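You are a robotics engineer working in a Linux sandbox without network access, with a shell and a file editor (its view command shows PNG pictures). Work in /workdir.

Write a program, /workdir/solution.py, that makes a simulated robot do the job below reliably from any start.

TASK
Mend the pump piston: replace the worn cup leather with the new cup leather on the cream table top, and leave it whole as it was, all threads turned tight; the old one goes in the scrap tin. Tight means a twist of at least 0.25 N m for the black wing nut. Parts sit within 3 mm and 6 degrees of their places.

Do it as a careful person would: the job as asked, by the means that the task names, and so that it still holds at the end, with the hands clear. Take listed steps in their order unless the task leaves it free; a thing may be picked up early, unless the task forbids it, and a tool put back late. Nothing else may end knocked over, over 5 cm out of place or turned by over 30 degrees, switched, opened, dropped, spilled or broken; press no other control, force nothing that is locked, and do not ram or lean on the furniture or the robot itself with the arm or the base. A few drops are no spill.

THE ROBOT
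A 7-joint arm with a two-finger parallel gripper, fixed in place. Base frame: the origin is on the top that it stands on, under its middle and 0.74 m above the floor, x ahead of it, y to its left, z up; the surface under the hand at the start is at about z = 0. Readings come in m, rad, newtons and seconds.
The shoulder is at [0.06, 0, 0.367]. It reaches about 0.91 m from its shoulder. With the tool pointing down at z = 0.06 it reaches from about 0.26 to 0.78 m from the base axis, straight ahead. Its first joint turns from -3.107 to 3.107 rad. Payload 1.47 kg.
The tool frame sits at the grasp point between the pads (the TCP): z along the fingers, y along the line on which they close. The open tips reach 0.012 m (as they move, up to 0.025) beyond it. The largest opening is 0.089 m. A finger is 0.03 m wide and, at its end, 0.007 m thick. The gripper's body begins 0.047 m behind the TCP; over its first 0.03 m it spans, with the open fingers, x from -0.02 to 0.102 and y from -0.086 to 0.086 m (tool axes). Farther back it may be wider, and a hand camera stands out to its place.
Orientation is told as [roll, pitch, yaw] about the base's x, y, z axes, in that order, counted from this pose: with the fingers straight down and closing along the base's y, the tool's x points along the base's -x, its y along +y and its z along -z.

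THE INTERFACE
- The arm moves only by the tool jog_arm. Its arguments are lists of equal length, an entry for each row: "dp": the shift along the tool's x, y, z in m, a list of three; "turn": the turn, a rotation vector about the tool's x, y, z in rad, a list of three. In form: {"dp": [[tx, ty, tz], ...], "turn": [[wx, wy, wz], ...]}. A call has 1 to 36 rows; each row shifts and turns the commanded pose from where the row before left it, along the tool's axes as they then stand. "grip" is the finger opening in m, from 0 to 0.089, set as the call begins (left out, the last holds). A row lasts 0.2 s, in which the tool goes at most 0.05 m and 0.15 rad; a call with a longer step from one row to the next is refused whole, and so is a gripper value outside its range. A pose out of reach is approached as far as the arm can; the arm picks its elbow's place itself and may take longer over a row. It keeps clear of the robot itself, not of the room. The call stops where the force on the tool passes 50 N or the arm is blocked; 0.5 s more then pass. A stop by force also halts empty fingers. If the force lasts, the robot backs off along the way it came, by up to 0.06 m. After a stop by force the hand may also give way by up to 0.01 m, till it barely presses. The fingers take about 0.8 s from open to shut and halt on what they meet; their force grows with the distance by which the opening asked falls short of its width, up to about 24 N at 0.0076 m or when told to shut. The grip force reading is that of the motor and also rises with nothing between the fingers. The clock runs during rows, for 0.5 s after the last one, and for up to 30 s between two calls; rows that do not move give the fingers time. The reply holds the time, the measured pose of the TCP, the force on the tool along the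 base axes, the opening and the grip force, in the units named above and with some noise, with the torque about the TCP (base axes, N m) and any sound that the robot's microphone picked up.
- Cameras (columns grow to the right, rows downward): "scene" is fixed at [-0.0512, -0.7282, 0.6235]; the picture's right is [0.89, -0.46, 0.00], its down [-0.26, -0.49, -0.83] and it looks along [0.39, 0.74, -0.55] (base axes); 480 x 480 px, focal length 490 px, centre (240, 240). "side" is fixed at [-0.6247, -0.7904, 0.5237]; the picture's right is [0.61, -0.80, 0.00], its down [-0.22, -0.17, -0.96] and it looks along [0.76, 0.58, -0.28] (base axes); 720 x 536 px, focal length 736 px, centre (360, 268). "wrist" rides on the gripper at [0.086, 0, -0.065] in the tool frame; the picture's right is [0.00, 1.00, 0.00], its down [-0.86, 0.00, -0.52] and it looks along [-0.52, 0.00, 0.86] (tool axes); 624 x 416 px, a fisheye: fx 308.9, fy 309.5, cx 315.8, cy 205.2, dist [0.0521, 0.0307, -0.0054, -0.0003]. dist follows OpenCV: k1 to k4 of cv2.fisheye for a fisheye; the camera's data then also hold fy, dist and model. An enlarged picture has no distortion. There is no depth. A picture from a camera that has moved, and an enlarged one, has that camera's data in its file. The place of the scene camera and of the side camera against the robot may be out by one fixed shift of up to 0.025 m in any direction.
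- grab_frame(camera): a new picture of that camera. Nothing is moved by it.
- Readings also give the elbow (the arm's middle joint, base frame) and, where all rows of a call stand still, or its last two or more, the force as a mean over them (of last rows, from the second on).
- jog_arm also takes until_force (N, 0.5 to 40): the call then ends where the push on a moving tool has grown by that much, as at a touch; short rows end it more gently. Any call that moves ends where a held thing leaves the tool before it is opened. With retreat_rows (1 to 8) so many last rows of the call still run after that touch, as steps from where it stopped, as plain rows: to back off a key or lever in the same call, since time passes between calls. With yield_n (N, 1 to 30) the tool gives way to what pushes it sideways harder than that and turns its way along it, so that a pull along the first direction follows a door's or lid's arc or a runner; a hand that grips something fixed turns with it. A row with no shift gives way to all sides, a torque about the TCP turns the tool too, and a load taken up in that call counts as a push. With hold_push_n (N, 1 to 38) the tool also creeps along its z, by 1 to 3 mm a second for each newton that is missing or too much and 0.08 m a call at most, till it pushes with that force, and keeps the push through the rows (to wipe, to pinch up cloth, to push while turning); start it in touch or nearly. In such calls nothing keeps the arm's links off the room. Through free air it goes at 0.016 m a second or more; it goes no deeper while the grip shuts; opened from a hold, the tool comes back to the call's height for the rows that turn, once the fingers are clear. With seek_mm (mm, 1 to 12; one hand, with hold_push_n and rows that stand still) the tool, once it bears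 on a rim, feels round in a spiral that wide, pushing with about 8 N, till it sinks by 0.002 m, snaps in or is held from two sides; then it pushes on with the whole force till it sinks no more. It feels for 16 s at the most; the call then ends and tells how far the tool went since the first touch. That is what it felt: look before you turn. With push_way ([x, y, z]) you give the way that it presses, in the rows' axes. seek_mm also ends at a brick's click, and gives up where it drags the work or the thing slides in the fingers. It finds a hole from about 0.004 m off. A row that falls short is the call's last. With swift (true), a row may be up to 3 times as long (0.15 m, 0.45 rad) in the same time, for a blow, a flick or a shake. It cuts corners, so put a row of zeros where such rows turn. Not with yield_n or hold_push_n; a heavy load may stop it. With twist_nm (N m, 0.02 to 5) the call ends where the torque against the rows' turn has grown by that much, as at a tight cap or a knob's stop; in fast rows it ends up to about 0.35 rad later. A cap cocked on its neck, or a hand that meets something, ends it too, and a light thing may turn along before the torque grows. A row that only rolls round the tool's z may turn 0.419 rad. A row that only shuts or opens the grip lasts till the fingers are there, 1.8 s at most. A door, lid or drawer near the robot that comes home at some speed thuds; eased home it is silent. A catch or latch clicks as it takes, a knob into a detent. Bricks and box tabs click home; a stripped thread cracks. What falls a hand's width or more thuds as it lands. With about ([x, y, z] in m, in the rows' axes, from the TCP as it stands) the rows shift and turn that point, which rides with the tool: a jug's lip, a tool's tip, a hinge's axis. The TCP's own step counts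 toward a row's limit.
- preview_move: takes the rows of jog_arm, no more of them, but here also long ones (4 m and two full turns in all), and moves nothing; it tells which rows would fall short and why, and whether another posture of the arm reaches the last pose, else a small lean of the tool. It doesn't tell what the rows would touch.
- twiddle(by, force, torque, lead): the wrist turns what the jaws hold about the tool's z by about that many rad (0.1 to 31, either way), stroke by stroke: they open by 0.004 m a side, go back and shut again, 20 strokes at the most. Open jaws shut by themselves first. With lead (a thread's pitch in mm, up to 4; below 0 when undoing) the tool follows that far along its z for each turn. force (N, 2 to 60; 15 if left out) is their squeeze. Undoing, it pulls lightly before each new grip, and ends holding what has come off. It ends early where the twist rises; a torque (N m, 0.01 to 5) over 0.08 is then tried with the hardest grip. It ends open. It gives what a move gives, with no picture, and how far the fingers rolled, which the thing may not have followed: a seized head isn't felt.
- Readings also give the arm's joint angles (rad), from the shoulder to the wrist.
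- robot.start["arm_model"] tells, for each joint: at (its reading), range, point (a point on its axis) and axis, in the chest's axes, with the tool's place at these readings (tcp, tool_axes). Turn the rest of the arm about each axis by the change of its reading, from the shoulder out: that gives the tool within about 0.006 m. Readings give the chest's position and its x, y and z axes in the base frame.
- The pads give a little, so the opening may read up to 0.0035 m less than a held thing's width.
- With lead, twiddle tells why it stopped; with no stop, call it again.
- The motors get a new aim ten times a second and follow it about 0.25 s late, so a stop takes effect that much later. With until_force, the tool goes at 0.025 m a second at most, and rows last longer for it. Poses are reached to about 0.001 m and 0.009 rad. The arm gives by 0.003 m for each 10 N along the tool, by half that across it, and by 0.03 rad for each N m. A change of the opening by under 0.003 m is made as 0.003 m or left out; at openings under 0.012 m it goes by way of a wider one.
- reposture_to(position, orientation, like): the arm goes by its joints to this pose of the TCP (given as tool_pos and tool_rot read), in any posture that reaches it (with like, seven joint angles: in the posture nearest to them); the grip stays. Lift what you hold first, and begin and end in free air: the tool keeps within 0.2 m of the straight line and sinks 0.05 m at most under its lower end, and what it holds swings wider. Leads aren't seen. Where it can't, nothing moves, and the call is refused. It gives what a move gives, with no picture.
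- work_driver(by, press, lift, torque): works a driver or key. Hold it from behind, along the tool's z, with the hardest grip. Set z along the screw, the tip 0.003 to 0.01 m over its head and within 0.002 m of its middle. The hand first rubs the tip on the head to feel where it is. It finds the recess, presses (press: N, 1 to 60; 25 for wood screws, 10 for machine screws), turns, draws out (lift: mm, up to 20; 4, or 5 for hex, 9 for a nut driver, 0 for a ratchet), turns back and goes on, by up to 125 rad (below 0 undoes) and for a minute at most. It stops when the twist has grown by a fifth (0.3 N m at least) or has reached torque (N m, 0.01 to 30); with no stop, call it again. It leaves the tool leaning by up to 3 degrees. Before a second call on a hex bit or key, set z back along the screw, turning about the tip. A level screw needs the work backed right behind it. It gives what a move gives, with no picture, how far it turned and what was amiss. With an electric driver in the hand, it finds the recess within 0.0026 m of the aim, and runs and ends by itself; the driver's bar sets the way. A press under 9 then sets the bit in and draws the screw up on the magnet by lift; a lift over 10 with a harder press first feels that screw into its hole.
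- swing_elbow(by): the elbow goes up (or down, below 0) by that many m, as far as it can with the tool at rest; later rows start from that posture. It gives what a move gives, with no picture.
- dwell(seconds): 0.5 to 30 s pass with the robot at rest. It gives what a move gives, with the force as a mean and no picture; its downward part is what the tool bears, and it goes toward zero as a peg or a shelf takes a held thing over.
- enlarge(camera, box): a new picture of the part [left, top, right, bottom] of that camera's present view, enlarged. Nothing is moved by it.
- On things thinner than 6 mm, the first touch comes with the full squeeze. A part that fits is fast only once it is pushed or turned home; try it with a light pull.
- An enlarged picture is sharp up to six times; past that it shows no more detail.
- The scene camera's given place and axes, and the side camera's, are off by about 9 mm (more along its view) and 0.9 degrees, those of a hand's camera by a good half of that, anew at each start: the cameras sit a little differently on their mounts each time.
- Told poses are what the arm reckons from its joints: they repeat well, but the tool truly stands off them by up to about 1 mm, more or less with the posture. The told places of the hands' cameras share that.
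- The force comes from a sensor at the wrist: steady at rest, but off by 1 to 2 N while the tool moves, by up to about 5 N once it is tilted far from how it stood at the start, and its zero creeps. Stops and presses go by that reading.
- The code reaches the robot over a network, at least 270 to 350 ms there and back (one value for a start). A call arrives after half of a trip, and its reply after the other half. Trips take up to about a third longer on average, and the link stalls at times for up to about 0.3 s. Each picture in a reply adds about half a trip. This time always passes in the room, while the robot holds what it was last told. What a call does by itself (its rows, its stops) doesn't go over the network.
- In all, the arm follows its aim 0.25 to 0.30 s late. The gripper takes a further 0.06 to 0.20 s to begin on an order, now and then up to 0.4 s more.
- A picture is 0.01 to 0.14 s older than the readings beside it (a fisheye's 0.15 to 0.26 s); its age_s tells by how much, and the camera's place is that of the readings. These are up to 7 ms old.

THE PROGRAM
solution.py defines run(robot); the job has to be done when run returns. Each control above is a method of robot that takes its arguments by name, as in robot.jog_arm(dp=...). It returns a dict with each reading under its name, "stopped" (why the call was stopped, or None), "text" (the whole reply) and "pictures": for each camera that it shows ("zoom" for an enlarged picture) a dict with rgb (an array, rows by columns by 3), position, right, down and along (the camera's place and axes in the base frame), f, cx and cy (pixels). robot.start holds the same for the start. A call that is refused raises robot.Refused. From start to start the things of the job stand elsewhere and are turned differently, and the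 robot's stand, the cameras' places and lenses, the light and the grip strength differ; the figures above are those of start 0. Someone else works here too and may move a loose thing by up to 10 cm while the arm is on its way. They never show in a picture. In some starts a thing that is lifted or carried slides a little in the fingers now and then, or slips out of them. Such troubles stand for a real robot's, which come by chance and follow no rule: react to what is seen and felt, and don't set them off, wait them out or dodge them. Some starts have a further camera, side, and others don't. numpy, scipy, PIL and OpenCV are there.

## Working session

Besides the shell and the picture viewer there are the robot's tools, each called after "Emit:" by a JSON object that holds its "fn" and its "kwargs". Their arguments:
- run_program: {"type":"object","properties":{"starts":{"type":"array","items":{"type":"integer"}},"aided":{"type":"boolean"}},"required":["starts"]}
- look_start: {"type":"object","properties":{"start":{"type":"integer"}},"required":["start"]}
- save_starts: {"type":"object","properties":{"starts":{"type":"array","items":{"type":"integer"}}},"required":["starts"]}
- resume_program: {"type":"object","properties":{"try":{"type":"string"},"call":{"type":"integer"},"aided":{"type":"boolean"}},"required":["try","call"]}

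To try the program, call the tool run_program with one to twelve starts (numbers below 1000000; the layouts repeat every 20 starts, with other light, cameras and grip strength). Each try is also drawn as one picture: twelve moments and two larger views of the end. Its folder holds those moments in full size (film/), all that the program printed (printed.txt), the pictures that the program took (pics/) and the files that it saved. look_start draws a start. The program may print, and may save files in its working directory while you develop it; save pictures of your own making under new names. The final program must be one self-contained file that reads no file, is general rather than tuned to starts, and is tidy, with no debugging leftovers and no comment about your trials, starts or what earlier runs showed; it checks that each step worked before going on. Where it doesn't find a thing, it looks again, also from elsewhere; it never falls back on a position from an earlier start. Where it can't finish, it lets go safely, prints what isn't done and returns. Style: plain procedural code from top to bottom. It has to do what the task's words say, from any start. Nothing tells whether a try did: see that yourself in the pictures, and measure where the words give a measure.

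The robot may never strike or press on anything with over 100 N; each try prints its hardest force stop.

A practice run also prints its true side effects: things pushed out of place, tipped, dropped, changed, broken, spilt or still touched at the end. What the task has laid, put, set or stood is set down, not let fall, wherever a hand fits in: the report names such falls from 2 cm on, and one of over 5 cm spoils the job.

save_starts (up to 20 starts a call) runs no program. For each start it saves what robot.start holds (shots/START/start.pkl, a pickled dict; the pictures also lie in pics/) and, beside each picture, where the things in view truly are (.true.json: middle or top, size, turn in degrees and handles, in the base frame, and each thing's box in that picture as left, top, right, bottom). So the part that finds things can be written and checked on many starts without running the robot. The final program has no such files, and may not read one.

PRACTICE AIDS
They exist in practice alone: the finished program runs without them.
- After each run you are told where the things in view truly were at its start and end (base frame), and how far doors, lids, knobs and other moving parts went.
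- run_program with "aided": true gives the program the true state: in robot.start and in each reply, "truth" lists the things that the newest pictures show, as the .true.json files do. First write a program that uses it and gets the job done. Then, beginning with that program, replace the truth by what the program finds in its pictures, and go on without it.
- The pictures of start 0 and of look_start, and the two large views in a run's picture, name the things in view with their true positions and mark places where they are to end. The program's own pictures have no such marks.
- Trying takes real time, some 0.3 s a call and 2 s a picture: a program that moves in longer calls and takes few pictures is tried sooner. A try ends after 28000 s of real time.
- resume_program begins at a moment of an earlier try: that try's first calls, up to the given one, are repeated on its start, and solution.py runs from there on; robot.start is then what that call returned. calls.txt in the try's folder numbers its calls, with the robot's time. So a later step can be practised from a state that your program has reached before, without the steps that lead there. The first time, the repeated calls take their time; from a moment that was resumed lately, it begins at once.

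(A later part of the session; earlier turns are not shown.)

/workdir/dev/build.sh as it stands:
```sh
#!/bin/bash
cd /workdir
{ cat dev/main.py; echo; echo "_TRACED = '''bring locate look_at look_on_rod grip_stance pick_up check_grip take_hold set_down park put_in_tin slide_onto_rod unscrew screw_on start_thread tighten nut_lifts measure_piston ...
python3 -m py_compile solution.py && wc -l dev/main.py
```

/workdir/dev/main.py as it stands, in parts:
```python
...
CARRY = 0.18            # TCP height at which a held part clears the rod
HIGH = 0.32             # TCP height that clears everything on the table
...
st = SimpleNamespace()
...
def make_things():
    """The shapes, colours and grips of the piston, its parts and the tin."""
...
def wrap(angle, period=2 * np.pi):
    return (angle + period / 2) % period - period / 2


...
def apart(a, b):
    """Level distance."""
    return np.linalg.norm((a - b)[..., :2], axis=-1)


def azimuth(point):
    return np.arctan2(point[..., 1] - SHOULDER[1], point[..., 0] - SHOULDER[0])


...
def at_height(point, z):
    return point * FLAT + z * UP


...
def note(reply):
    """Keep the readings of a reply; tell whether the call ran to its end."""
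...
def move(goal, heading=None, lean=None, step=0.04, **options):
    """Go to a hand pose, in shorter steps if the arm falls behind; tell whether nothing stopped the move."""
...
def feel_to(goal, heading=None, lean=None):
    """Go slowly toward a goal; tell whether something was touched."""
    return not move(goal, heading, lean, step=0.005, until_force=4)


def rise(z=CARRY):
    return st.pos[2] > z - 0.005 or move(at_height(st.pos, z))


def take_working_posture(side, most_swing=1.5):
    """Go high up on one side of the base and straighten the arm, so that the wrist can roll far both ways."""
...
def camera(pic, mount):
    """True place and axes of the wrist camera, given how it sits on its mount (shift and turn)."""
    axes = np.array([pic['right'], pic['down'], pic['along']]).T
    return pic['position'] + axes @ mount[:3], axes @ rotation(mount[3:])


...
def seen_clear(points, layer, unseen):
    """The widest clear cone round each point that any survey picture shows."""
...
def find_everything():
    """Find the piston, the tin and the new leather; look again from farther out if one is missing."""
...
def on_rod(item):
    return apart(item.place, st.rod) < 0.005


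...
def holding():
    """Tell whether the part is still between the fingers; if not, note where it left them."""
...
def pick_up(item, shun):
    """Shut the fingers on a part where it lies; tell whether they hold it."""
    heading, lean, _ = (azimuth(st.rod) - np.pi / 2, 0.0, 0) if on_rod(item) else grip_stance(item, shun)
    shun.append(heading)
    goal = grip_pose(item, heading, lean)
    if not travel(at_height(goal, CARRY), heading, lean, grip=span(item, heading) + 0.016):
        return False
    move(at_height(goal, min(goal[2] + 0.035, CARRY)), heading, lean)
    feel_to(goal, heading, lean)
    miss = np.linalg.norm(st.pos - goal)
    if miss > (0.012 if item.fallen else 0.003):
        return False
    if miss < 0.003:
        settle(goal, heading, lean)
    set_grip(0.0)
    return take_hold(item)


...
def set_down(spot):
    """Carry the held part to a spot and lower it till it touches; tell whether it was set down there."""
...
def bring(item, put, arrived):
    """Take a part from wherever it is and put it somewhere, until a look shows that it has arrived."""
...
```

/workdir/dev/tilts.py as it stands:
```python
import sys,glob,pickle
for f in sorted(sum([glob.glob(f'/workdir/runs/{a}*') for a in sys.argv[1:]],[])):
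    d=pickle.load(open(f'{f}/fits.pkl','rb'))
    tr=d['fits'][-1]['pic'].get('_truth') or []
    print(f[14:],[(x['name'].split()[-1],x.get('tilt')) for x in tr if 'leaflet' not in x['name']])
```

```bash
cd /workdir && python3 dev/brief.py 026_start203 0 30 all | cut -c1-230 | head -40; grep -n "passed its limit" runs/026_start203/log.txt | cut -c1-200
```

```text
#1 1 {grip: 0.072} [0.4404 -0.2727 0.1442] [0.177 -0.209 -0.348] F [0.02 -0.78 -0.19] w 0.0715 q [-2.1 1.1 1.4 2.3 -1.2 0.8 -2.8]
>bring ['wing nut', 'fit_on_rod', 'seated']
#3 3  [0.4407 -0.272 0.1807] [0.005 -0.216 -0.312] F [0.3 -0.6 0.0] w 0.0715 q [-2.1 0.9 1.5 2.3 -1.2 0.9 -2.7]
#4 5  [0.4405 -0.2725 0.3197] [-0.004 -0.216 -0.312] F [0.3 -0.9 -0.2] w 0.0715 q [-2.2 0.9 1.9 2.2 -0.9 1.2 -2.8]
#5 17  [0.4024 -0.2447 0.4202] [-0.002 0.002 -2.265] F [0.3 -0.7 -0.1] w 0.0715 q [-2.5 0.5 2.1 2.0 -0.4 1.4 -1.2]
#6 0  [0.4024 -0.2442 0.4201] [0.002 0.002 -2.265] F [0.4 -0.3 0.2] w 0.0715 q [-0.6 -0.2 -0.0 2.0 -0.0 1.4 -1.5]
#7 28  [0.3443 -0.1808 0.1794] [0.005 0.003 0.626] F [0.2 -0.6 0.1] w 0.0715 q [-0.9 -0.2 0.4 2.7 0.1 0.6 1.9]
FIT #8 [0.3585, -0.1597, 0.0095] tilt 0.00 ang 2.279 score 0.11 (valve cage, [0.39, -0.1, 0.028], -90.0, 0)
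<look_at False
#9 17 {grip: 0.089} [0.3897 -0.2084 0.3205] [0.005 0.3 2.576] F [0.2 -0.5 -0.2] w 0.0889 q [-0.6 -0.5 0.0 2.6 0.0 0.7 -0.0]
<sightings []
#11 12  [0.3897 -0.0991 0.1795] [-0.003 -0.001 1.277] F [0.4 -0.7 0.0] w 0.0889 q [-0.7 -0.2 0.4 2.7 0.1 0.6 1.5]
FIT #12 [0.3911, -0.0967, 0.1032] tilt 0.00 ang 2.001 score 0.19 (iron keeper, [0.39, -0.1, 0.086], -90.0, 0)
<look_on_rod False
#13 5  [0.3901 -0.0998 0.3202] [-0.005 -0.001 1.279] F [-0.1 -0.6 0.0] w 0.0889 q [-0.7 -0.5 0.4 2.5 0.2 1.1 1.4]
#14 14 {grip: 0.089} [0.1516 -0.411 0.42] [0.0 0.544 1.793] F [0.5 -0.6 -0.3] w 0.0889 q [-0.9 -0.6 -0.4 2.5 -0.4 0.7 0.3]
#16 8 {grip: 0.089} [0.3767 -0.277 0.4196] [0.004 0.55 2.424] F [0.4 -0.2 0.0] w 0.0889 q [-0.5 -0.6 -0.2 2.5 -0.2 0.7 0.1]
#18 8 {grip: 0.089} [0.4782 -0.0372 0.4195] [0.004 0.55 3.052] F [0.6 -0.9 -0.6] w 0.0889 q [-0.1 -0.6 -0.0 2.5 -0.0 0.7 0.0]
#20 8 {grip: 0.089} [0.42 0.2157 0.4206] [0.0 0.555 -2.604] F [0.5 -0.7 0.1] w 0.0889 q [0.4 -0.6 0.2 2.5 0.2 0.7 -0.1]
#22 8 {grip: 0.089} [0.2232 0.3857 0.4209] [-0.005 0.553 -1.974] F [0.4 -0.4 -0.1] w 0.0889 q [0.8 -0.6 0.3 2.5 0.4 0.7 -0.3]
<sightings [[0.664, -0.324, 0.0], [0.54, 0.516, 0.0], [0.12, 0.156, 0.0], [0.068, 0.208, 0.0]]
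#24 35  [0.6659 -0.3237 0.3225] [0.004 -0.002 2.65] F [0.2 -0.7 0.1] w 0.0889 q [-0.4 0.9 -0.2 0.6 0.2 1.6 -0.0]
#25 5  [0.6638 -0.3235 0.1797] [-0.004 0.001 2.648] F [-0.2 -0.4 -0.4] w 0.0889 q [-0.4 0.9 -0.2 1.1 0.2 1.1 -0.1]
FIT #26 [0.6684, -0.3333, 0.0115] tilt 1.57 ang 0.806 score 0.54 (black wing nut, [0.668, -0.333, 0.011], 46.0, 90)
<grip_stance [0.8064, 0.0, 6.5968]
#27 12 {grip: 0.035} [0.665 -0.338 0.1795] [0.0 -0.002 -2.33] F [-0.2 -0.6 0.0] w 0.0351 q [-0.5 1.0 0.0 1.0 -0.0 1.2 -1.3]
#28 4  [0.6644 -0.3405 0.0671] [0.012 0.019 -2.34] F [-3.2 -1.6 5.8] w 0.0351 q [-0.5 1.1 0.0 1.0 -0.0 1.0 -1.3]
#29 9 {uf4} [0.6648 -0.341 0.0659] [0.019 0.03 -2.335] F [-1.3 -1.3 0.4] w 0.0351 q [-0.6 1.1 0.1 1.1 -0.0 0.9 -1.3] STOP row 2: touch
<pick_up False
#30 2 {grip: 0.056} [0.6652 -0.3407 0.0661] [0.019 0.03 -2.335] F [-1.85 -1.63 -0.07] w 0.0559 q [-0.6 1.1 0.1 1.1 -0.0 0.9 -1.3]
60:      #35 656.6 4  [0.6615, -0.3303, 0.0733] [0.001, -0.012, 2.309] F [-1.8, -1.0, 1.7] M 0.05 w 0.0707 q [-0.4, 1.1, -0.2, 1.0, 0.2, 1.0, 0.2] STOP stopped in row 4: the force on the tool passed i
```

View /workdir/runs/026_start203/film.png

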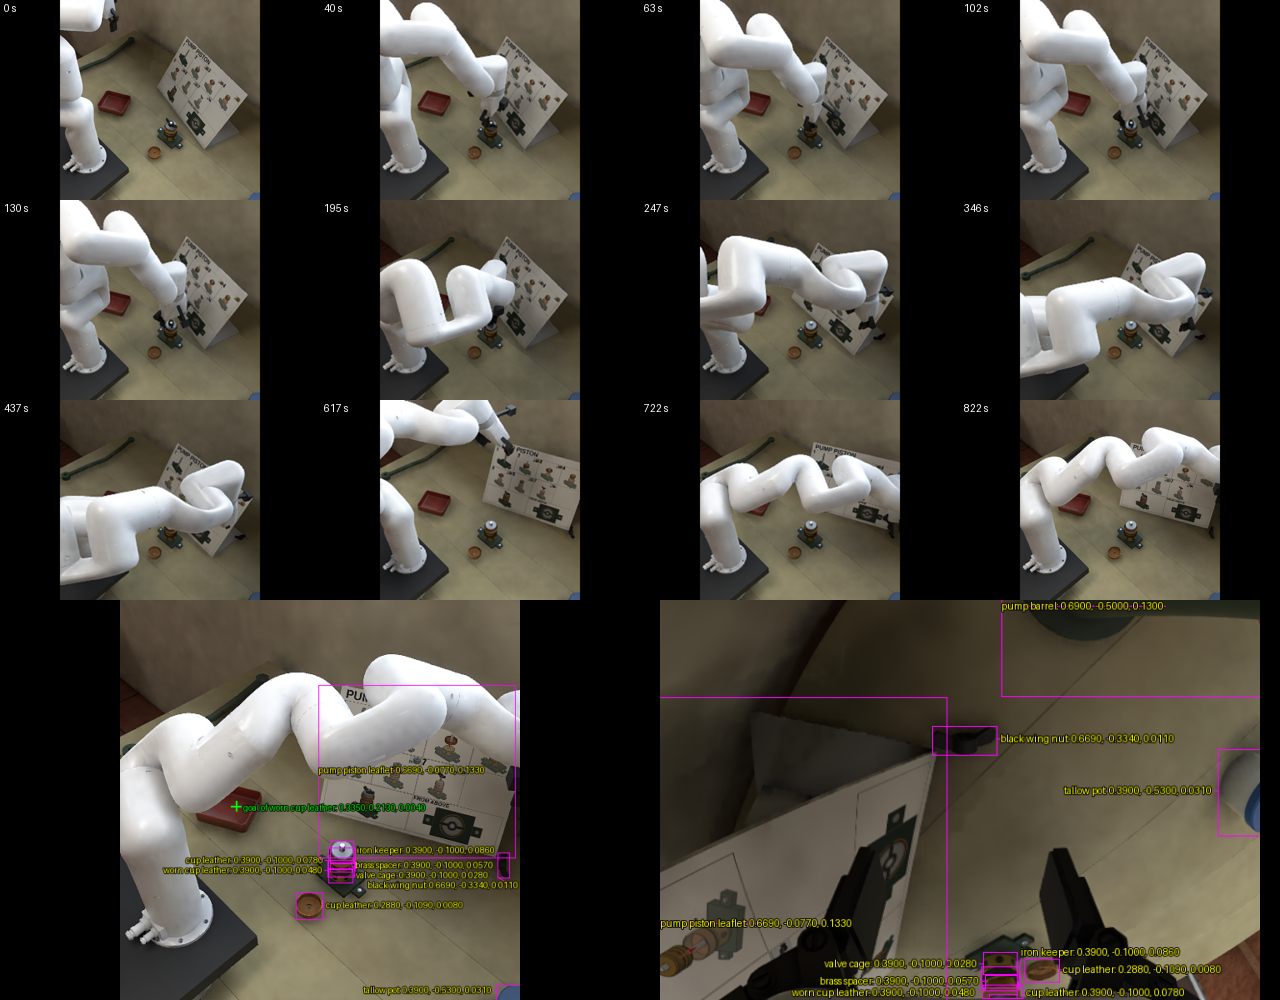

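```bash
cd /workdir && python3 - <<'EOF'
s=open('dev/main.py').read()
def rep(a,b):
    global s
    assert s.count(a)==1,(s.count(a),a)
    s=s.replace(a,b)
rep('''    heading, lean, _ = (azimuth(st.rod) - np.pi / 2, 0.0, 0) if on_rod(item) else grip_stance(item, shun)
''','''    heading, lean, awkward = (azimuth(st.rod) - np.pi / 2, 0.0, 0) if on_rod(item) else grip_stance(item, shun)
''')
rep('''    move(at_height(goal, min(goal[2] + 0.035, CARRY)), heading, lean)
    feel_to(goal, heading, lean)
''','''    if awkward < 1:
        move(at_height(goal, min(goal[2] + 0.035, CARRY)), heading, lean)
    feel_to(goal, heading, lean)
''')
open('dev/main.py','w').write(s)
EOF
cat > dev/harness4.py <<'EOF'

# ================= practice only: stand the nut beside the piston, wings across the way to it =================
def _go(robot):
    global grip_stance, landing
    st.robot, st.hand, st.mount, st.bad_spots = robot, None, np.zeros(6), []
    note(robot.start)
    eye, axes = camera(robot.start['pictures']['wrist'], st.mount)
    st.camera_shift, st.camera_axes = (eye - st.pos) @ st.axes, st.axes.T @ axes
    make_things(); take_working_posture(azimuth(st.pos)); find_everything()
    nut = st.nut
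    bring(nut, park, parked)
    keep = grip_stance, landing
    side = azimuth(st.rod)
    grip_stance = lambda item, shun: (side + wrap(nut.yaw + np.pi / 2 - side, np.pi), 0.0, 0)
    print('crosswise pick', pick_up(nut, []), st.opening)
    rise()
    ways = side + np.array([-2.2, -1.9, 1.9, 2.2])
    spots = st.rod + 0.085 * np.c_[np.cos(ways), np.sin(ways), 0 * ways]
    k = np.argmax(np.minimum(seen_clear(spots, 2, 0.0), apart(spots, st.new.place) - 0.03))
    landing = lambda spot: (ways[k], 0.0, 0)
    print('set down', holding() and set_down(spots[k]))
    grip_stance, landing = keep
    nut.fallen = True
    bring(nut, fit_on_rod, seated)
    rise(HIGH)
_run = _go
EOF
bash dev/build.sh; cat dev/harness4.py >> solution.py; python3 -m py_compile solution.py
```

```text
1116 dev/main.py
```

Emit:
{"fn": "run_program", "kwargs": {"starts": [223,233], "aided": true}}

```text
start 223: the program ran to its end; ended at 498 s after 213 calls; force stops 0; side effects: none; picture: runs/027_start223/film.png
truly, at the start (base frame, m): valve cage middle [0.39, -0.1, 0.028], turned -90.0 degrees; cup leather middle [0.288, -0.109, 0.008], turned -36.0 degrees; brass spacer middle [0.39, -0.1, 0.057], turned -90.0 degrees; cup leather middle [0.39, -0.1, 0.077], turned -90.0 degrees; iron keeper middle [0.39, -0.1, 0.086], turned -90.0 degrees; black wing nut middle [0.39, -0.1, 0.108], turned -90.0 degrees; worn cup leather middle [0.39, -0.1, 0.048], turned -90.0 degrees; scrap tin top [0.335, 0.213, 0.004], turned -63.0 degrees; pump piston leaflet middle [0.602, -0.066, 0.133], turned -106.0 degrees
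truly, at the end (base frame, m): valve cage middle [0.39, -0.1, 0.028], turned -90.0 degrees; cup leather middle [0.288, -0.109, 0.008], turned -36.0 degrees; brass spacer middle [0.39, -0.1, 0.057], turned -90.0 degrees; cup leather middle [0.39, -0.1, 0.077], turned -90.0 degrees; iron keeper middle [0.39, -0.1, 0.086], turned -90.0 degrees; black wing nut middle [0.39, -0.1, 0.108], turned 52.0 degrees; worn cup leather middle [0.39, -0.1, 0.047], turned -90.0 degrees; scrap tin top [0.335, 0.213, 0.004], turned -63.0 degrees; pump piston leaflet middle [0.602, -0.066, 0.133], turned -106.0 degrees; scrap tin middle [0.335, 0.213, 0.018], turned -63.0 degrees
crosswise pick True 0.0559
set down True
t 498.1

start 233: the program ran to its end; ended at 645 s after 271 calls; force stops 0; side effects: none; picture: runs/027_start233/film.png
truly, at the start (base frame, m): valve cage middle [0.4, -0.39, 0.028], turned -180.0 degrees; cup leather middle [0.148, -0.436, 0.008], turned 37.0 degrees; brass spacer middle [0.4, -0.39, 0.057], turned -180.0 degrees; cup leather middle [0.4, -0.39, 0.077], turned -180.0 degrees; iron keeper middle [0.4, -0.39, 0.086], turned -180.0 degrees; black wing nut middle [0.4, -0.39, 0.108], turned -180.0 degrees; worn cup leather middle [0.4, -0.39, 0.048], turned -180.0 degrees; scrap tin top [0.685, -0.261, 0.004], turned -158.0 degrees
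truly, at the end (base frame, m): valve cage middle [0.4, -0.39, 0.028], turned 180.0 degrees; cup leather middle [0.148, -0.436, 0.008], turned 37.0 degrees; brass spacer middle [0.4, -0.39, 0.057], turned 180.0 degrees; cup leather middle [0.4, -0.39, 0.077], turned 180.0 degrees; iron keeper middle [0.4, -0.39, 0.086], turned 180.0 degrees; black wing nut middle [0.4, -0.39, 0.108], turned 16.0 degrees; worn cup leather middle [0.4, -0.39, 0.047], turned 180.0 degrees; scrap tin top [0.685, -0.261, 0.004], turned -158.0 degrees; pump piston leaflet middle [0.614, -0.652, 0.133], turned -168.0 degrees; scrap tin middle [0.685, -0.261, 0.018], turned -158.0 degrees
crosswise pick True 0.056
set down True
t 644.3
```

```bash
cd /workdir && python3 dev/summ.py 027; python3 dev/brief.py 027_start223 118 160 | cut -c1-170; echo; python3 dev/brief.py 027_start233 115 215 | cut -c1-170
```

```text
027_start223 seeks 1 |  
027_start233 seeks 2 | #103 DROP wing^; #103 heard: thud; #104 !set_down wing^; #104 !park wing^; #105 !look_at wing^; #118 DROP wing^; #118 heard: thud; #119 !set_down wing^; #119 !park wing^; #120 !look_at wing^; #151 DROP wing^; #151 heard: thud; #152 !set_down wing^; #152 !park wing^ 
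<take_hold True foot [-0.0003, 0.0003, 0.0186] lean 0.002
<pick_up True
>set_down [[0.3401, -0.1692, 0.0]]
#122 13 {uf4} [0.3408 -0.1692 0.0271] [0.0 0.002 0.941] F [-0.4 -0.1 -0.5] w 0.0559 q [-0.5 0.4 -0.0 2.7 0.0 0.0 1.7] STOP row 12: touch
<set_down True
>bring ['wing nut', 'fit_on_rod', 'seated']
FIT #126 [0.3426, -0.1671, 0.0095] tilt 0.00 ang 2.515 score 0.87 (black wing nut, [0.343, -0.166, 0.01], 145.0, 0)
<grip_stance [-2.1979, 0.0, 2.7757]
<take_hold True foot [-0.0001, 0.0005, 0.0181] lean 0.002
<pick_up True
>set_down [[0.4258, 0.0553, 0.0]]
#134 13 {uf4} [0.4258 0.0557 0.0271] [-0.006 0.005 -2.536] F [-1.1 0.0 0.7] w 0.0559 q [0.1 0.5 0.0 2.6 -0.1 0.1 -0.4] STOP row 12: touch
<set_down True
FIT #138 [0.4257, 0.0584, 0.0095] tilt 0.00 ang 2.178 score 0.85 (black wing nut, [0.426, 0.058, 0.01], -54.0, 0)
<grip_stance [-1.3564, 0.0, 0.1524]
<take_hold True foot [-0.0001, -0.0004, 0.0179] lean 0.000
<pick_up True
>slide_onto_rod [0.108, 1.2795]
FIT #146 [0.3907, -0.0985, 0.163] tilt 0.00 ang 0.009 score 0.67 (black wing nut, [0.391, -0.097, 0.163], 96.0, 0)
<check_grip True foot [0.0015, 0.0003, 0.0167] lean -0.009
#149 4 {uf4} [0.3896 -0.1017 0.1374] [0.004 -0.004 -1.86] F [-1.4 -1.6 -1.5] w 0.0212 q [-0.1 -0.0 -0.2 2.7 -0.0 0.4 -1.6] STOP row 3: touch
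#150 3 {hold_push_n: 7 seek_mm: 4} [0.3893 -0.1021 0.1352] [0.0 -0.004 -1.853] F [-1.65 -0.19 5.86] w 0.0212 q [-0.1 0.0 -0.2 2.7 -0.0 0.4 -1.6] STOP row 3: it sank and b
#151 2 {uf4} [0.3894 -0.1022 0.1352] [0.0 -0.004 -1.853] F [-0.7 0.4 0.6] w 0.0212 q [-0.1 0.0 -0.2 2.7 -0.0 0.4 -1.6] STOP row 2: touch
<slide_onto_rod True
<nut_lifts False
<start_thread True

<take_hold True foot [0.0007, -0.0004, 0.0187] lean -0.003
<pick_up True
>set_down [[0.3276, -0.5258, 0.0]]
#118 21  [0.3471 -0.3476 0.1793] [-0.003 -0.001 -2.557] F [0.4 -0.6 0.0] w 0.0288 q [-0.8 0.2 -0.1 2.3 0.0 0.7 -1.5] STOP row 5: the held thing left the tool
<set_down False
FIT #121 [0.3633, -0.3655, 0.0095] tilt 0.00 ang 0.469 score 0.16 (valve cage, [0.4, -0.39, 0.028], -180.0, 0)
<look_at False
<sightings [[0.3251, -0.2776, 0.0], [0.4331, -0.4216, 0.0]]
FIT #125 [0.324, -0.2787, 0.0115] tilt 1.57 ang 5.414 score 0.71 (black wing nut, [0.323, -0.278, 0.011], -50.0, 90)
<grip_stance [-2.4402, -0.3, 2.8446]
<take_hold True foot [0.0066, -0.0005, 0.0146] lean 1.276
<pick_up True
>set_down [[0.2738, -0.5499, 0.0]]
#137 13 {uf4} [0.2677 -0.535 0.0252] [0.002 0.998 1.944] F [-0.4 0.1 0.5] w 0.0552 q [-1.1 1.1 -0.1 2.1 -0.0 -1.1 0.1] STOP row 11: touch
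<set_down True
FIT #144 [0.2707, -0.5403, 0.0095] tilt 0.00 ang 0.182 score 0.78 (black wing nut, [0.271, -0.539, 0.01], 11.0, 0)
<grip_stance [-0.2108, 0.0, 0.4117]
<take_hold True foot [-0.0004, 0.0001, 0.0187] lean -0.002
<pick_up True
>set_down [[0.3178, -0.2654, 0.0]]
#151 10  [0.319 -0.2652 0.1801] [0.0 -0.003 2.791] F [0.0 -0.3 0.2] w 0.0 q [-1.0 -0.1 0.2 2.6 0.0 0.6 -0.5] STOP row 10: the held thing left the tool
<set_down False
FIT #154 [0.3178, -0.2612, 0.0095] tilt 0.00 ang 0.038 score 0.77 (black wing nut, [0.317, -0.26, 0.01], 2.0, 0)
<grip_stance [-0.355, 0.0, 0.0437]
<take_hold True foot [0.0006, -0.0001, 0.0184] lean -0.004
<pick_up True
>set_down [[0.3276, -0.5258, 0.0]]
#162 13 {uf4} [0.3272 -0.5253 0.0278] [-0.004 -0.009 1.745] F [0.4 -0.2 0.3] w 0.0212 q [-1.1 0.9 -0.0 1.7 0.0 0.6 0.3] STOP row 11: touch
<set_down True
FIT #166 [0.3272, -0.5258, 0.0095] tilt 0.00 ang 2.139 score 0.81 (black wing nut, [0.327, -0.525, 0.01], -57.0, 0)
<take_hold True foot [-0.0001, -0.0002, 0.0184] lean 0.003
<pick_up True
>set_down [[0.4191, -0.308, 0.0]]
#174 13 {uf4} [0.4194 -0.3079 0.0275] [-0.002 -0.003 -1.793] F [-0.5 0.3 0.9] w 0.056 q [-1.1 0.7 0.3 2.2 -0.6 0.4 -1.7] STOP row 12: touch
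<set_down True
>bring ['wing nut', 'fit_on_rod', 'seated']
FIT #178 [0.4194, -0.3083, 0.0095] tilt 0.00 ang 2.909 score 0.86 (black wing nut, [0.419, -0.307, 0.01], -13.0, 0)
<grip_stance [1.3379, 0.0, 2.6065]
<take_hold True foot [0.0004, 0.0002, 0.0181] lean -0.002
<pick_up True
>set_down [[0.3276, -0.5258, 0.0]]
#186 13 {uf4} [0.3279 -0.5253 0.0275] [0.0 0.0 1.74] F [0.1 0.2 0.6] w 0.056 q [-1.1 0.9 0.0 1.7 -0.0 0.6 0.3] STOP row 11: touch
<set_down True
FIT #190 [0.3281, -0.5265, 0.0095] tilt 0.00 ang 0.169 score 0.88 (black wing nut, [0.328, -0.526, 0.01], -170.0, 0)
<grip_stance [-3.3651, 0.0, 0.2332]
<take_hold True foot [0.0001, -0.0002, 0.0184] lean 0.000
<pick_up True
>slide_onto_rod [0.108, 0.7136]
FIT #198 [0.4006, -0.391, 0.1593] tilt 0.01 ang -0.004 score 0.70 (black wing nut, [0.4, -0.39, 0.159], 64.0, 0)
<check_grip True foot [0.0004, 0.0005, 0.0204] lean 0.004
#202 4 {uf4} [0.3998 -0.3909 0.1411] [-0.002 0.002 -2.426] F [-0.4 0.6 0.9] w 0.0212 q [-1.2 0.5 0.4 2.0 -0.3 0.7 -1.4] STOP row 3: touch
#204 3 {uf4} [0.3998 -0.3903 0.1397] [0.009 -0.007 -2.424] F [0.1 -0.4 0.6] w 0.0212 q [-1.2 0.5 0.3 2.1 -0.3 0.7 -1.4] STOP row 2: touch
#205 3 {hold_push_n: 7 seek_mm: 4} [0.4002 -0.3903 0.1389] [0.007 -0.004 -2.424] F [0.32 0.61 6.66] w 0.0212 q [-1.2 0.5 0.3 2.1 -0.2 0.7 -1.4] STOP row 3: it sank and be
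#206 2 {uf4} [0.4003 -0.3905 0.1389] [0.005 -0.005 -2.424] F [-0.5 0.2 0.8] w 0.0212 q [-1.2 0.5 0.3 2.0 -0.2 0.7 -1.4] STOP row 2: touch
<slide_onto_rod True
<nut_lifts False
<start_thread True
```

```bash
cd /workdir && cp dev/main.py dev/main_v7.py; bash dev/build.sh
```

```text
1116 dev/main.py
```

Emit:
{"fn": "run_program", "kwargs": {"starts": [242,243,244,246,247,248,249,250,251,253,254,257], "aided": true}}

```text
start 242: the program ran to its end; ended at 751 s after 328 calls; force stops 0; side effects: none; picture: runs/028_start242/film.png
truly, at the start (base frame, m): valve cage middle [0.134, -0.276, 0.028], turned -135.0 degrees; cup leather middle [0.23, -0.119, 0.008], turned 87.0 degrees; brass spacer middle [0.134, -0.276, 0.057], turned -135.0 degrees; cup leather middle [0.134, -0.276, 0.077], turned -135.0 degrees; iron keeper middle [0.134, -0.276, 0.086], turned -135.0 degrees; black wing nut middle [0.134, -0.276, 0.108], turned -135.0 degrees; worn cup leather middle [0.134, -0.276, 0.048], turned -135.0 degrees; scrap tin top [0.328, 0.055, 0.004], turned -131.0 degrees; pump piston leaflet middle [0.309, -0.44, 0.133], turned -134.0 degrees
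truly, at the end (base frame, m): valve cage middle [0.135, -0.276, 0.028], turned -134.0 degrees; cup leather middle [0.134, -0.277, 0.047], turned -32.0 degrees; brass spacer middle [0.134, -0.276, 0.057], turned -138.0 degrees; cup leather middle [0.135, -0.276, 0.077], turned -132.0 degrees; iron keeper middle [0.134, -0.275, 0.086], turned -135.0 degrees; black wing nut middle [0.134, -0.276, 0.108], turned -33.0 degrees; worn cup leather middle [0.328, 0.054, 0.012], turned 19.0 degrees; scrap tin top [0.328, 0.055, 0.004], turned -131.0 degrees; pump piston leaflet middle [0.309, -0.44, 0.133], turned -134.0 degrees
The piston is mended.
t 750.8

start 243: the program ran to its end; ended at 785 s after 357 calls; force stops 0; side effects: none; picture: runs/028_start243/film.png
truly, at the start (base frame, m): valve cage middle [0.39, -0.1, 0.028], turned -90.0 degrees; cup leather middle [0.288, -0.109, 0.008], turned -36.0 degrees; brass spacer middle [0.39, -0.1, 0.057], turned -90.0 degrees; cup leather middle [0.39, -0.1, 0.077], turned -90.0 degrees; iron keeper middle [0.39, -0.1, 0.086], turned -90.0 degrees; black wing nut middle [0.39, -0.1, 0.108], turned -90.0 degrees; worn cup leather middle [0.39, -0.1, 0.048], turned -90.0 degrees; scrap tin top [0.335, 0.213, 0.004], turned -63.0 degrees; pump piston leaflet middle [0.602, -0.066, 0.133], turned -106.0 degrees
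truly, at the end (base frame, m): valve cage middle [0.39, -0.1, 0.028], turned -90.0 degrees; cup leather middle [0.39, -0.1, 0.047], turned -94.0 degrees; brass spacer middle [0.391, -0.1, 0.057], turned -91.0 degrees; cup leather middle [0.39, -0.1, 0.077], turned -94.0 degrees; iron keeper middle [0.391, -0.1, 0.086], turned -92.0 degrees; black wing nut middle [0.39, -0.1, 0.108], turned -136.0 degrees; worn cup leather middle [0.335, 0.214, 0.012], turned 15.0 degrees; scrap tin top [0.335, 0.213, 0.004], turned -63.0 degrees; pump piston leaflet middle [0.602, -0.066, 0.133], turned -106.0 degrees; scrap tin middle [0.335, 0.213, 0.018], turned -63.0 degrees
The piston is mended.
t 784.4

start 244: the program ran to its end; ended at 50 s after 25 calls; force stops 0; side effects: none; picture: runs/028_start244/film.png
truly, at the start (base frame, m): valve cage middle [0.34, -0.1, 0.028], turned -90.0 degrees; cup leather middle [0.251, -0.095, 0.008], turned 167.0 degrees; brass spacer middle [0.34, -0.1, 0.057], turned -90.0 degrees; cup leather middle [0.34, -0.1, 0.077], turned -90.0 degrees; iron keeper middle [0.34, -0.1, 0.086], turned -90.0 degrees; black wing nut middle [0.34, -0.1, 0.108], turned -90.0 degrees; worn cup leather middle [0.34, -0.1, 0.048], turned -90.0 degrees; scrap tin top [0.289, 0.232, 0.004], turned -130.0 degrees; pump piston leaflet middle [0.608, -0.133, 0.133], turned -85.0 degrees
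truly, at the end (base frame, m): valve cage middle [0.34, -0.1, 0.028], turned -90.0 degrees; cup leather middle [0.251, -0.095, 0.008], turned 167.0 degrees; brass spacer middle [0.34, -0.1, 0.057], turned -90.0 degrees; cup leather middle [0.34, -0.1, 0.077], turned -90.0 degrees; iron keeper middle [0.34, -0.1, 0.086], turned -90.0 degrees; black wing nut middle [0.34, -0.1, 0.108], turned -90.0 degrees; worn cup leather middle [0.34, -0.1, 0.048], turned -90.0 degrees; scrap tin top [0.289, 0.232, 0.004], turned -130.0 degrees
Stopped: not found: scrap tin, wing nut, iron keeper, upper leather, brass spacer, worn leather, new leather. Not done: wing nut taken off; iron keeper taken off; upper leather taken off; brass spacer taken off; worn leather put in the scrap tin; new leather fitted; brass spacer fitted; upper leather fitted; iron keeper fitted; wing nut screwed on tight
t 49.4

start 246: the program ran to its end; ended at 682 s after 324 calls; force stops 0; side effects: none; picture: runs/028_start246/film.png
truly, at the start (base frame, m): valve cage middle [0.39, -0.15, 0.028], turned -90.0 degrees; cup leather middle [0.425, -0.055, 0.008], turned -100.0 degrees; brass spacer middle [0.39, -0.15, 0.057], turned -90.0 degrees; cup leather middle [0.39, -0.15, 0.077], turned -90.0 degrees; iron keeper middle [0.39, -0.15, 0.086], turned -90.0 degrees; black wing nut middle [0.39, -0.15, 0.108], turned -90.0 degrees; worn cup leather middle [0.39, -0.15, 0.048], turned -90.0 degrees; scrap tin top [0.271, 0.211, 0.004], turned -73.0 degrees; tallow pot middle [0.39, -0.58, 0.031], turned -90.0 degrees; pump barrel middle [0.69, -0.55, 0.13], turned -90.0 degrees; pump piston leaflet middle [0.62, -0.003, 0.133], turned -81.0 degrees
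truly, at the end (base frame, m): valve cage middle [0.39, -0.15, 0.028], turned -90.0 degrees; cup leather middle [0.39, -0.15, 0.047], turned -132.0 degrees; brass spacer middle [0.391, -0.15, 0.057], turned -90.0 degrees; cup leather middle [0.39, -0.15, 0.077], turned -90.0 degrees; iron keeper middle [0.39, -0.15, 0.086], turned -90.0 degrees; black wing nut middle [0.39, -0.15, 0.108], turned 33.0 degrees; worn cup leather middle [0.272, 0.21, 0.012], turned 70.0 degrees; scrap tin top [0.271, 0.211, 0.004], turned -73.0 degrees; pump piston leaflet middle [0.62, -0.003, 0.133], turned -81.0 degrees
The piston is mended.
t 681.7

start 247: the program ran to its end; ended at 671 s after 326 calls; force stops 0; side effects: none; picture: runs/028_start247/film.png
truly, at the start (base frame, m): valve cage middle [0.34, 0.35, 0.028], turned -90.0 degrees; cup leather middle [0.347, 0.252, 0.008], turned 12.0 degrees; brass spacer middle [0.34, 0.35, 0.057], turned -90.0 degrees; cup leather middle [0.34, 0.35, 0.077], turned -90.0 degrees; iron keeper middle [0.34, 0.35, 0.086], turned -90.0 degrees; black wing nut middle [0.34, 0.35, 0.108], turned -90.0 degrees; worn cup leather middle [0.34, 0.35, 0.048], turned -90.0 degrees; scrap tin top [0.225, 0.621, 0.004], turned -96.0 degrees
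truly, at the end (base frame, m): valve cage middle [0.34, 0.35, 0.028], turned -90.0 degrees; cup leather middle [0.34, 0.35, 0.047], turned 69.0 degrees; brass spacer middle [0.34, 0.351, 0.057], turned -120.0 degrees; cup leather middle [0.339, 0.351, 0.077], turned -93.0 degrees; iron keeper middle [0.34, 0.351, 0.086], turned -89.0 degrees; black wing nut middle [0.34, 0.35, 0.108], turned -64.0 degrees; worn cup leather middle [0.224, 0.622, 0.012], turned -38.0 degrees; scrap tin top [0.225, 0.621, 0.004], turned -96.0 degrees; pump piston leaflet middle [0.571, 0.419, 0.133], turned -87.0 degrees; scrap tin middle [0.225, 0.621, 0.018], turned -96.0 degrees
The piston is mended.
t 670.8

start 248: the program ran to its end; ended at 722 s after 349 calls; force stops 0; side effects: none; picture: runs/028_start248/film.png
truly, at the start (base frame, m): valve cage middle [0.29, -0.15, 0.028], turned -90.0 degrees; cup leather middle [0.153, -0.319, 0.008], turned -43.0 degrees; brass spacer middle [0.29, -0.15, 0.057], turned -90.0 degrees; cup leather middle [0.29, -0.15, 0.077], turned -90.0 degrees; iron keeper middle [0.29, -0.15, 0.086], turned -90.0 degrees; black wing nut middle [0.29, -0.15, 0.108], turned -90.0 degrees; worn cup leather middle [0.29, -0.15, 0.048], turned -90.0 degrees; scrap tin top [0.289, 0.106, 0.004], turned -86.0 degrees; pump piston leaflet middle [0.518, -0.076, 0.133], turned -73.0 degrees; scrap tin middle [0.289, 0.106, 0.018], turned -86.0 degrees
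truly, at the end (base frame, m): valve cage middle [0.291, -0.149, 0.028], turned -115.0 degrees; cup leather middle [0.289, -0.15, 0.047], turned -95.0 degrees; brass spacer middle [0.29, -0.15, 0.057], turned -79.0 degrees; cup leather middle [0.29, -0.15, 0.077], turned -89.0 degrees; iron keeper middle [0.291, -0.15, 0.086], turned -90.0 degrees; black wing nut middle [0.29, -0.15, 0.108], turned 13.0 degrees; worn cup leather middle [0.289, 0.106, 0.012], turned 68.0 degrees; scrap tin top [0.289, 0.106, 0.004], turned -86.0 degrees; pump piston leaflet middle [0.518, -0.076, 0.133], turned -73.0 degrees; scrap tin middle [0.289, 0.106, 0.018], turned -86.0 degrees
The piston is mended.
t 721.9

start 249: the program ran to its end; ended at 737 s after 338 calls; force stops 0; side effects: none; picture: runs/028_start249/film.png
truly, at the start (base frame, m): valve cage middle [0.559, 0.007, 0.028], turned -135.0 degrees; cup leather middle [0.474, -0.1, 0.008], turned -78.0 degrees; brass spacer middle [0.559, 0.007, 0.057], turned -135.0 degrees; cup leather middle [0.559, 0.007, 0.077], turned -135.0 degrees; iron keeper middle [0.559, 0.007, 0.086], turned -135.0 degrees; black wing nut middle [0.559, 0.007, 0.108], turned -135.0 degrees; worn cup leather middle [0.559, 0.007, 0.048], turned -135.0 degrees; scrap tin top [0.697, 0.257, 0.004], turned -134.0 degrees
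truly, at the end (base frame, m): valve cage middle [0.559, 0.007, 0.028], turned -135.0 degrees; cup leather middle [0.559, 0.007, 0.047], turned -153.0 degrees; brass spacer middle [0.559, 0.007, 0.057], turned -134.0 degrees; cup leather middle [0.559, 0.007, 0.077], turned -135.0 degrees; iron keeper middle [0.559, 0.006, 0.086], turned 158.0 degrees; black wing nut middle [0.559, 0.007, 0.108], turned -118.0 degrees; worn cup leather middle [0.696, 0.259, 0.012], turned 114.0 degrees; scrap tin top [0.697, 0.257, 0.004], turned -134.0 degrees; pump piston leaflet middle [0.866, 0.022, 0.133], turned -128.0 degrees; scrap tin middle [0.697, 0.257, 0.018], turned -134.0 degrees
The piston is mended.
t 737.2

start 250: the program ran to its end; ended at 788 s after 381 calls; force stops 0; side effects: none; picture: runs/028_start250/film.png
truly, at the start (base frame, m): valve cage middle [0.4, -0.39, 0.028], turned -180.0 degrees; cup leather middle [0.3, -0.366, 0.008], turned 83.0 degrees; brass spacer middle [0.4, -0.39, 0.057], turned -180.0 degrees; cup leather middle [0.4, -0.39, 0.077], turned -180.0 degrees; iron keeper middle [0.4, -0.39, 0.086], turned -180.0 degrees; black wing nut middle [0.4, -0.39, 0.108], turned -180.0 degrees; worn cup leather middle [0.4, -0.39, 0.048], turned -180.0 degrees; scrap tin top [0.633, -0.266, 0.004], turned -155.0 degrees
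truly, at the end (base frame, m): valve cage middle [0.4, -0.39, 0.028], turned 180.0 degrees; cup leather middle [0.4, -0.39, 0.047], turned 53.0 degrees; brass spacer middle [0.4, -0.391, 0.057], turned 176.0 degrees; cup leather middle [0.4, -0.39, 0.077], turned -179.0 degrees; iron keeper middle [0.4, -0.391, 0.086], turned 176.0 degrees; black wing nut middle [0.4, -0.39, 0.108], turned -168.0 degrees; worn cup leather middle [0.635, -0.265, 0.012], turned 165.0 degrees; scrap tin top [0.633, -0.266, 0.004], turned -155.0 degrees; pump piston leaflet middle [0.491, -0.628, 0.133], turned 177.0 degrees; scrap tin middle [0.633, -0.266, 0.018], turned -155.0 degrees
The piston is mended.
t 787.8

start 251: the program ran to its end; ended at 890 s after 387 calls; force stops 0; side effects: none; picture: runs/028_start251/film.png
truly, at the start (base frame, m): valve cage middle [0.3, -0.39, 0.028], turned -180.0 degrees; cup leather middle [0.079, -0.373, 0.008], turned -171.0 degrees; brass spacer middle [0.3, -0.39, 0.057], turned -180.0 degrees; cup leather middle [0.3, -0.39, 0.077], turned -180.0 degrees; iron keeper middle [0.3, -0.39, 0.086], turned -180.0 degrees; black wing nut middle [0.3, -0.39, 0.108], turned -180.0 degrees; worn cup leather middle [0.3, -0.39, 0.048], turned -180.0 degrees; scrap tin top [0.613, -0.286, 0.004], turned 143.0 degrees; scrap tin middle [0.613, -0.286, 0.018], turned 143.0 degrees
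truly, at the end (base frame, m): valve cage middle [0.3, -0.39, 0.028], turned 178.0 degrees; cup leather middle [0.301, -0.39, 0.047], turned 115.0 degrees; brass spacer middle [0.301, -0.39, 0.057], turned 180.0 degrees; cup leather middle [0.301, -0.391, 0.077], turned 178.0 degrees; iron keeper middle [0.3, -0.391, 0.086], turned 179.0 degrees; black wing nut middle [0.3, -0.39, 0.108], turned 172.0 degrees; worn cup leather middle [0.613, -0.286, 0.012], turned -8.0 degrees; scrap tin top [0.613, -0.286, 0.004], turned 143.0 degrees; pump piston leaflet middle [0.441, -0.642, 0.133], turned 167.0 degrees
The piston is mended.
t 889.4

start 253: the program ran to its end; ended at 784 s after 357 calls; force stops 0; side effects: none; picture: runs/028_start253/film.png
truly, at the start (base frame, m): valve cage middle [0.4, -0.39, 0.028], turned -180.0 degrees; cup leather middle [0.148, -0.436, 0.008], turned 37.0 degrees; brass spacer middle [0.4, -0.39, 0.057], turned -180.0 degrees; cup leather middle [0.4, -0.39, 0.077], turned -180.0 degrees; iron keeper middle [0.4, -0.39, 0.086], turned -180.0 degrees; black wing nut middle [0.4, -0.39, 0.108], turned -180.0 degrees; worn cup leather middle [0.4, -0.39, 0.048], turned -180.0 degrees; scrap tin top [0.685, -0.261, 0.004], turned -158.0 degrees; pump barrel middle [0.0, -0.69, 0.13], turned 180.0 degrees; tallow pot middle [-0.03, -0.39, 0.031], turned 180.0 degrees
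truly, at the end (base frame, m): valve cage middle [0.4, -0.39, 0.028], turned -180.0 degrees; cup leather middle [0.4, -0.389, 0.047], turned -24.0 degrees; brass spacer middle [0.4, -0.391, 0.057], turned 176.0 degrees; cup leather middle [0.4, -0.39, 0.077], turned -180.0 degrees; iron keeper middle [0.401, -0.39, 0.086], turned 176.0 degrees; black wing nut middle [0.4, -0.39, 0.108], turned 15.0 degrees; worn cup leather middle [0.684, -0.261, 0.012], turned -76.0 degrees; scrap tin top [0.685, -0.261, 0.004], turned -158.0 degrees; pump piston leaflet middle [0.614, -0.652, 0.133], turned -168.0 degrees; scrap tin middle [0.685, -0.261, 0.018], turned -158.0 degrees
The piston is mended.
t 783.8

start 254: the program ran to its end; ended at 759 s after 350 calls; force stops 0; side effects: none; picture: runs/028_start254/film.png
truly, at the start (base frame, m): valve cage middle [0.629, -0.078, 0.028], turned -45.0 degrees; cup leather middle [0.812, -0.117, 0.008], turned -83.0 degrees; brass spacer middle [0.629, -0.078, 0.057], turned -45.0 degrees; cup leather middle [0.629, -0.078, 0.077], turned -45.0 degrees; iron keeper middle [0.629, -0.078, 0.086], turned -45.0 degrees; black wing nut middle [0.629, -0.078, 0.108], turned -45.0 degrees; worn cup leather middle [0.629, -0.078, 0.048], turned -45.0 degrees; scrap tin top [0.325, 0.162, 0.004], turned -16.0 degrees; scrap tin middle [0.325, 0.162, 0.018], turned -16.0 degrees; pump piston leaflet middle [0.647, 0.21, 0.133], turned -32.0 degrees
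truly, at the end (base frame, m): valve cage middle [0.629, -0.078, 0.028], turned -24.0 degrees; cup leather middle [0.629, -0.078, 0.047], turned -159.0 degrees; brass spacer middle [0.629, -0.078, 0.057], turned -52.0 degrees; cup leather middle [0.63, -0.078, 0.077], turned -43.0 degrees; iron keeper middle [0.63, -0.078, 0.086], turned -23.0 degrees; black wing nut middle [0.629, -0.078, 0.108], turned 55.0 degrees; worn cup leather middle [0.326, 0.164, 0.012], turned 104.0 degrees; scrap tin top [0.325, 0.162, 0.004], turned -16.0 degrees; pump piston leaflet middle [0.647, 0.21, 0.133], turned -32.0 degrees
The piston is mended.
t 758.6

start 257: the program ran to its end; ended at 699 s after 315 calls; force stops 0; side effects: none; picture: runs/028_start257/film.png
truly, at the start (base frame, m): valve cage middle [0.39, -0.1, 0.028], turned -90.0 degrees; cup leather middle [0.457, -0.101, 0.008], turned -149.0 degrees; brass spacer middle [0.39, -0.1, 0.057], turned -90.0 degrees; cup leather middle [0.39, -0.1, 0.077], turned -90.0 degrees; iron keeper middle [0.39, -0.1, 0.086], turned -90.0 degrees; black wing nut middle [0.39, -0.1, 0.108], turned -90.0 degrees; worn cup leather middle [0.39, -0.1, 0.048], turned -90.0 degrees; scrap tin top [0.269, 0.151, 0.004], turned -82.0 degrees; pump piston leaflet middle [0.619, 0.067, 0.133], turned -93.0 degrees
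truly, at the end (base frame, m): valve cage middle [0.39, -0.1, 0.028], turned -90.0 degrees; cup leather middle [0.389, -0.099, 0.047], turned 127.0 degrees; brass spacer middle [0.39, -0.1, 0.057], turned -92.0 degrees; cup leather middle [0.39, -0.099, 0.077], turned -92.0 degrees; iron keeper middle [0.39, -0.099, 0.086], turned -99.0 degrees; black wing nut middle [0.39, -0.1, 0.108], turned 45.0 degrees; worn cup leather middle [0.267, 0.148, 0.012], turned 48.0 degrees; scrap tin top [0.269, 0.151, 0.004], turned -82.0 degrees; pump piston leaflet middle [0.619, 0.067, 0.133], turned -93.0 degrees; scrap tin middle [0.269, 0.151, 0.018], turned -82.0 degrees
The piston is mended.
t 698.8
```

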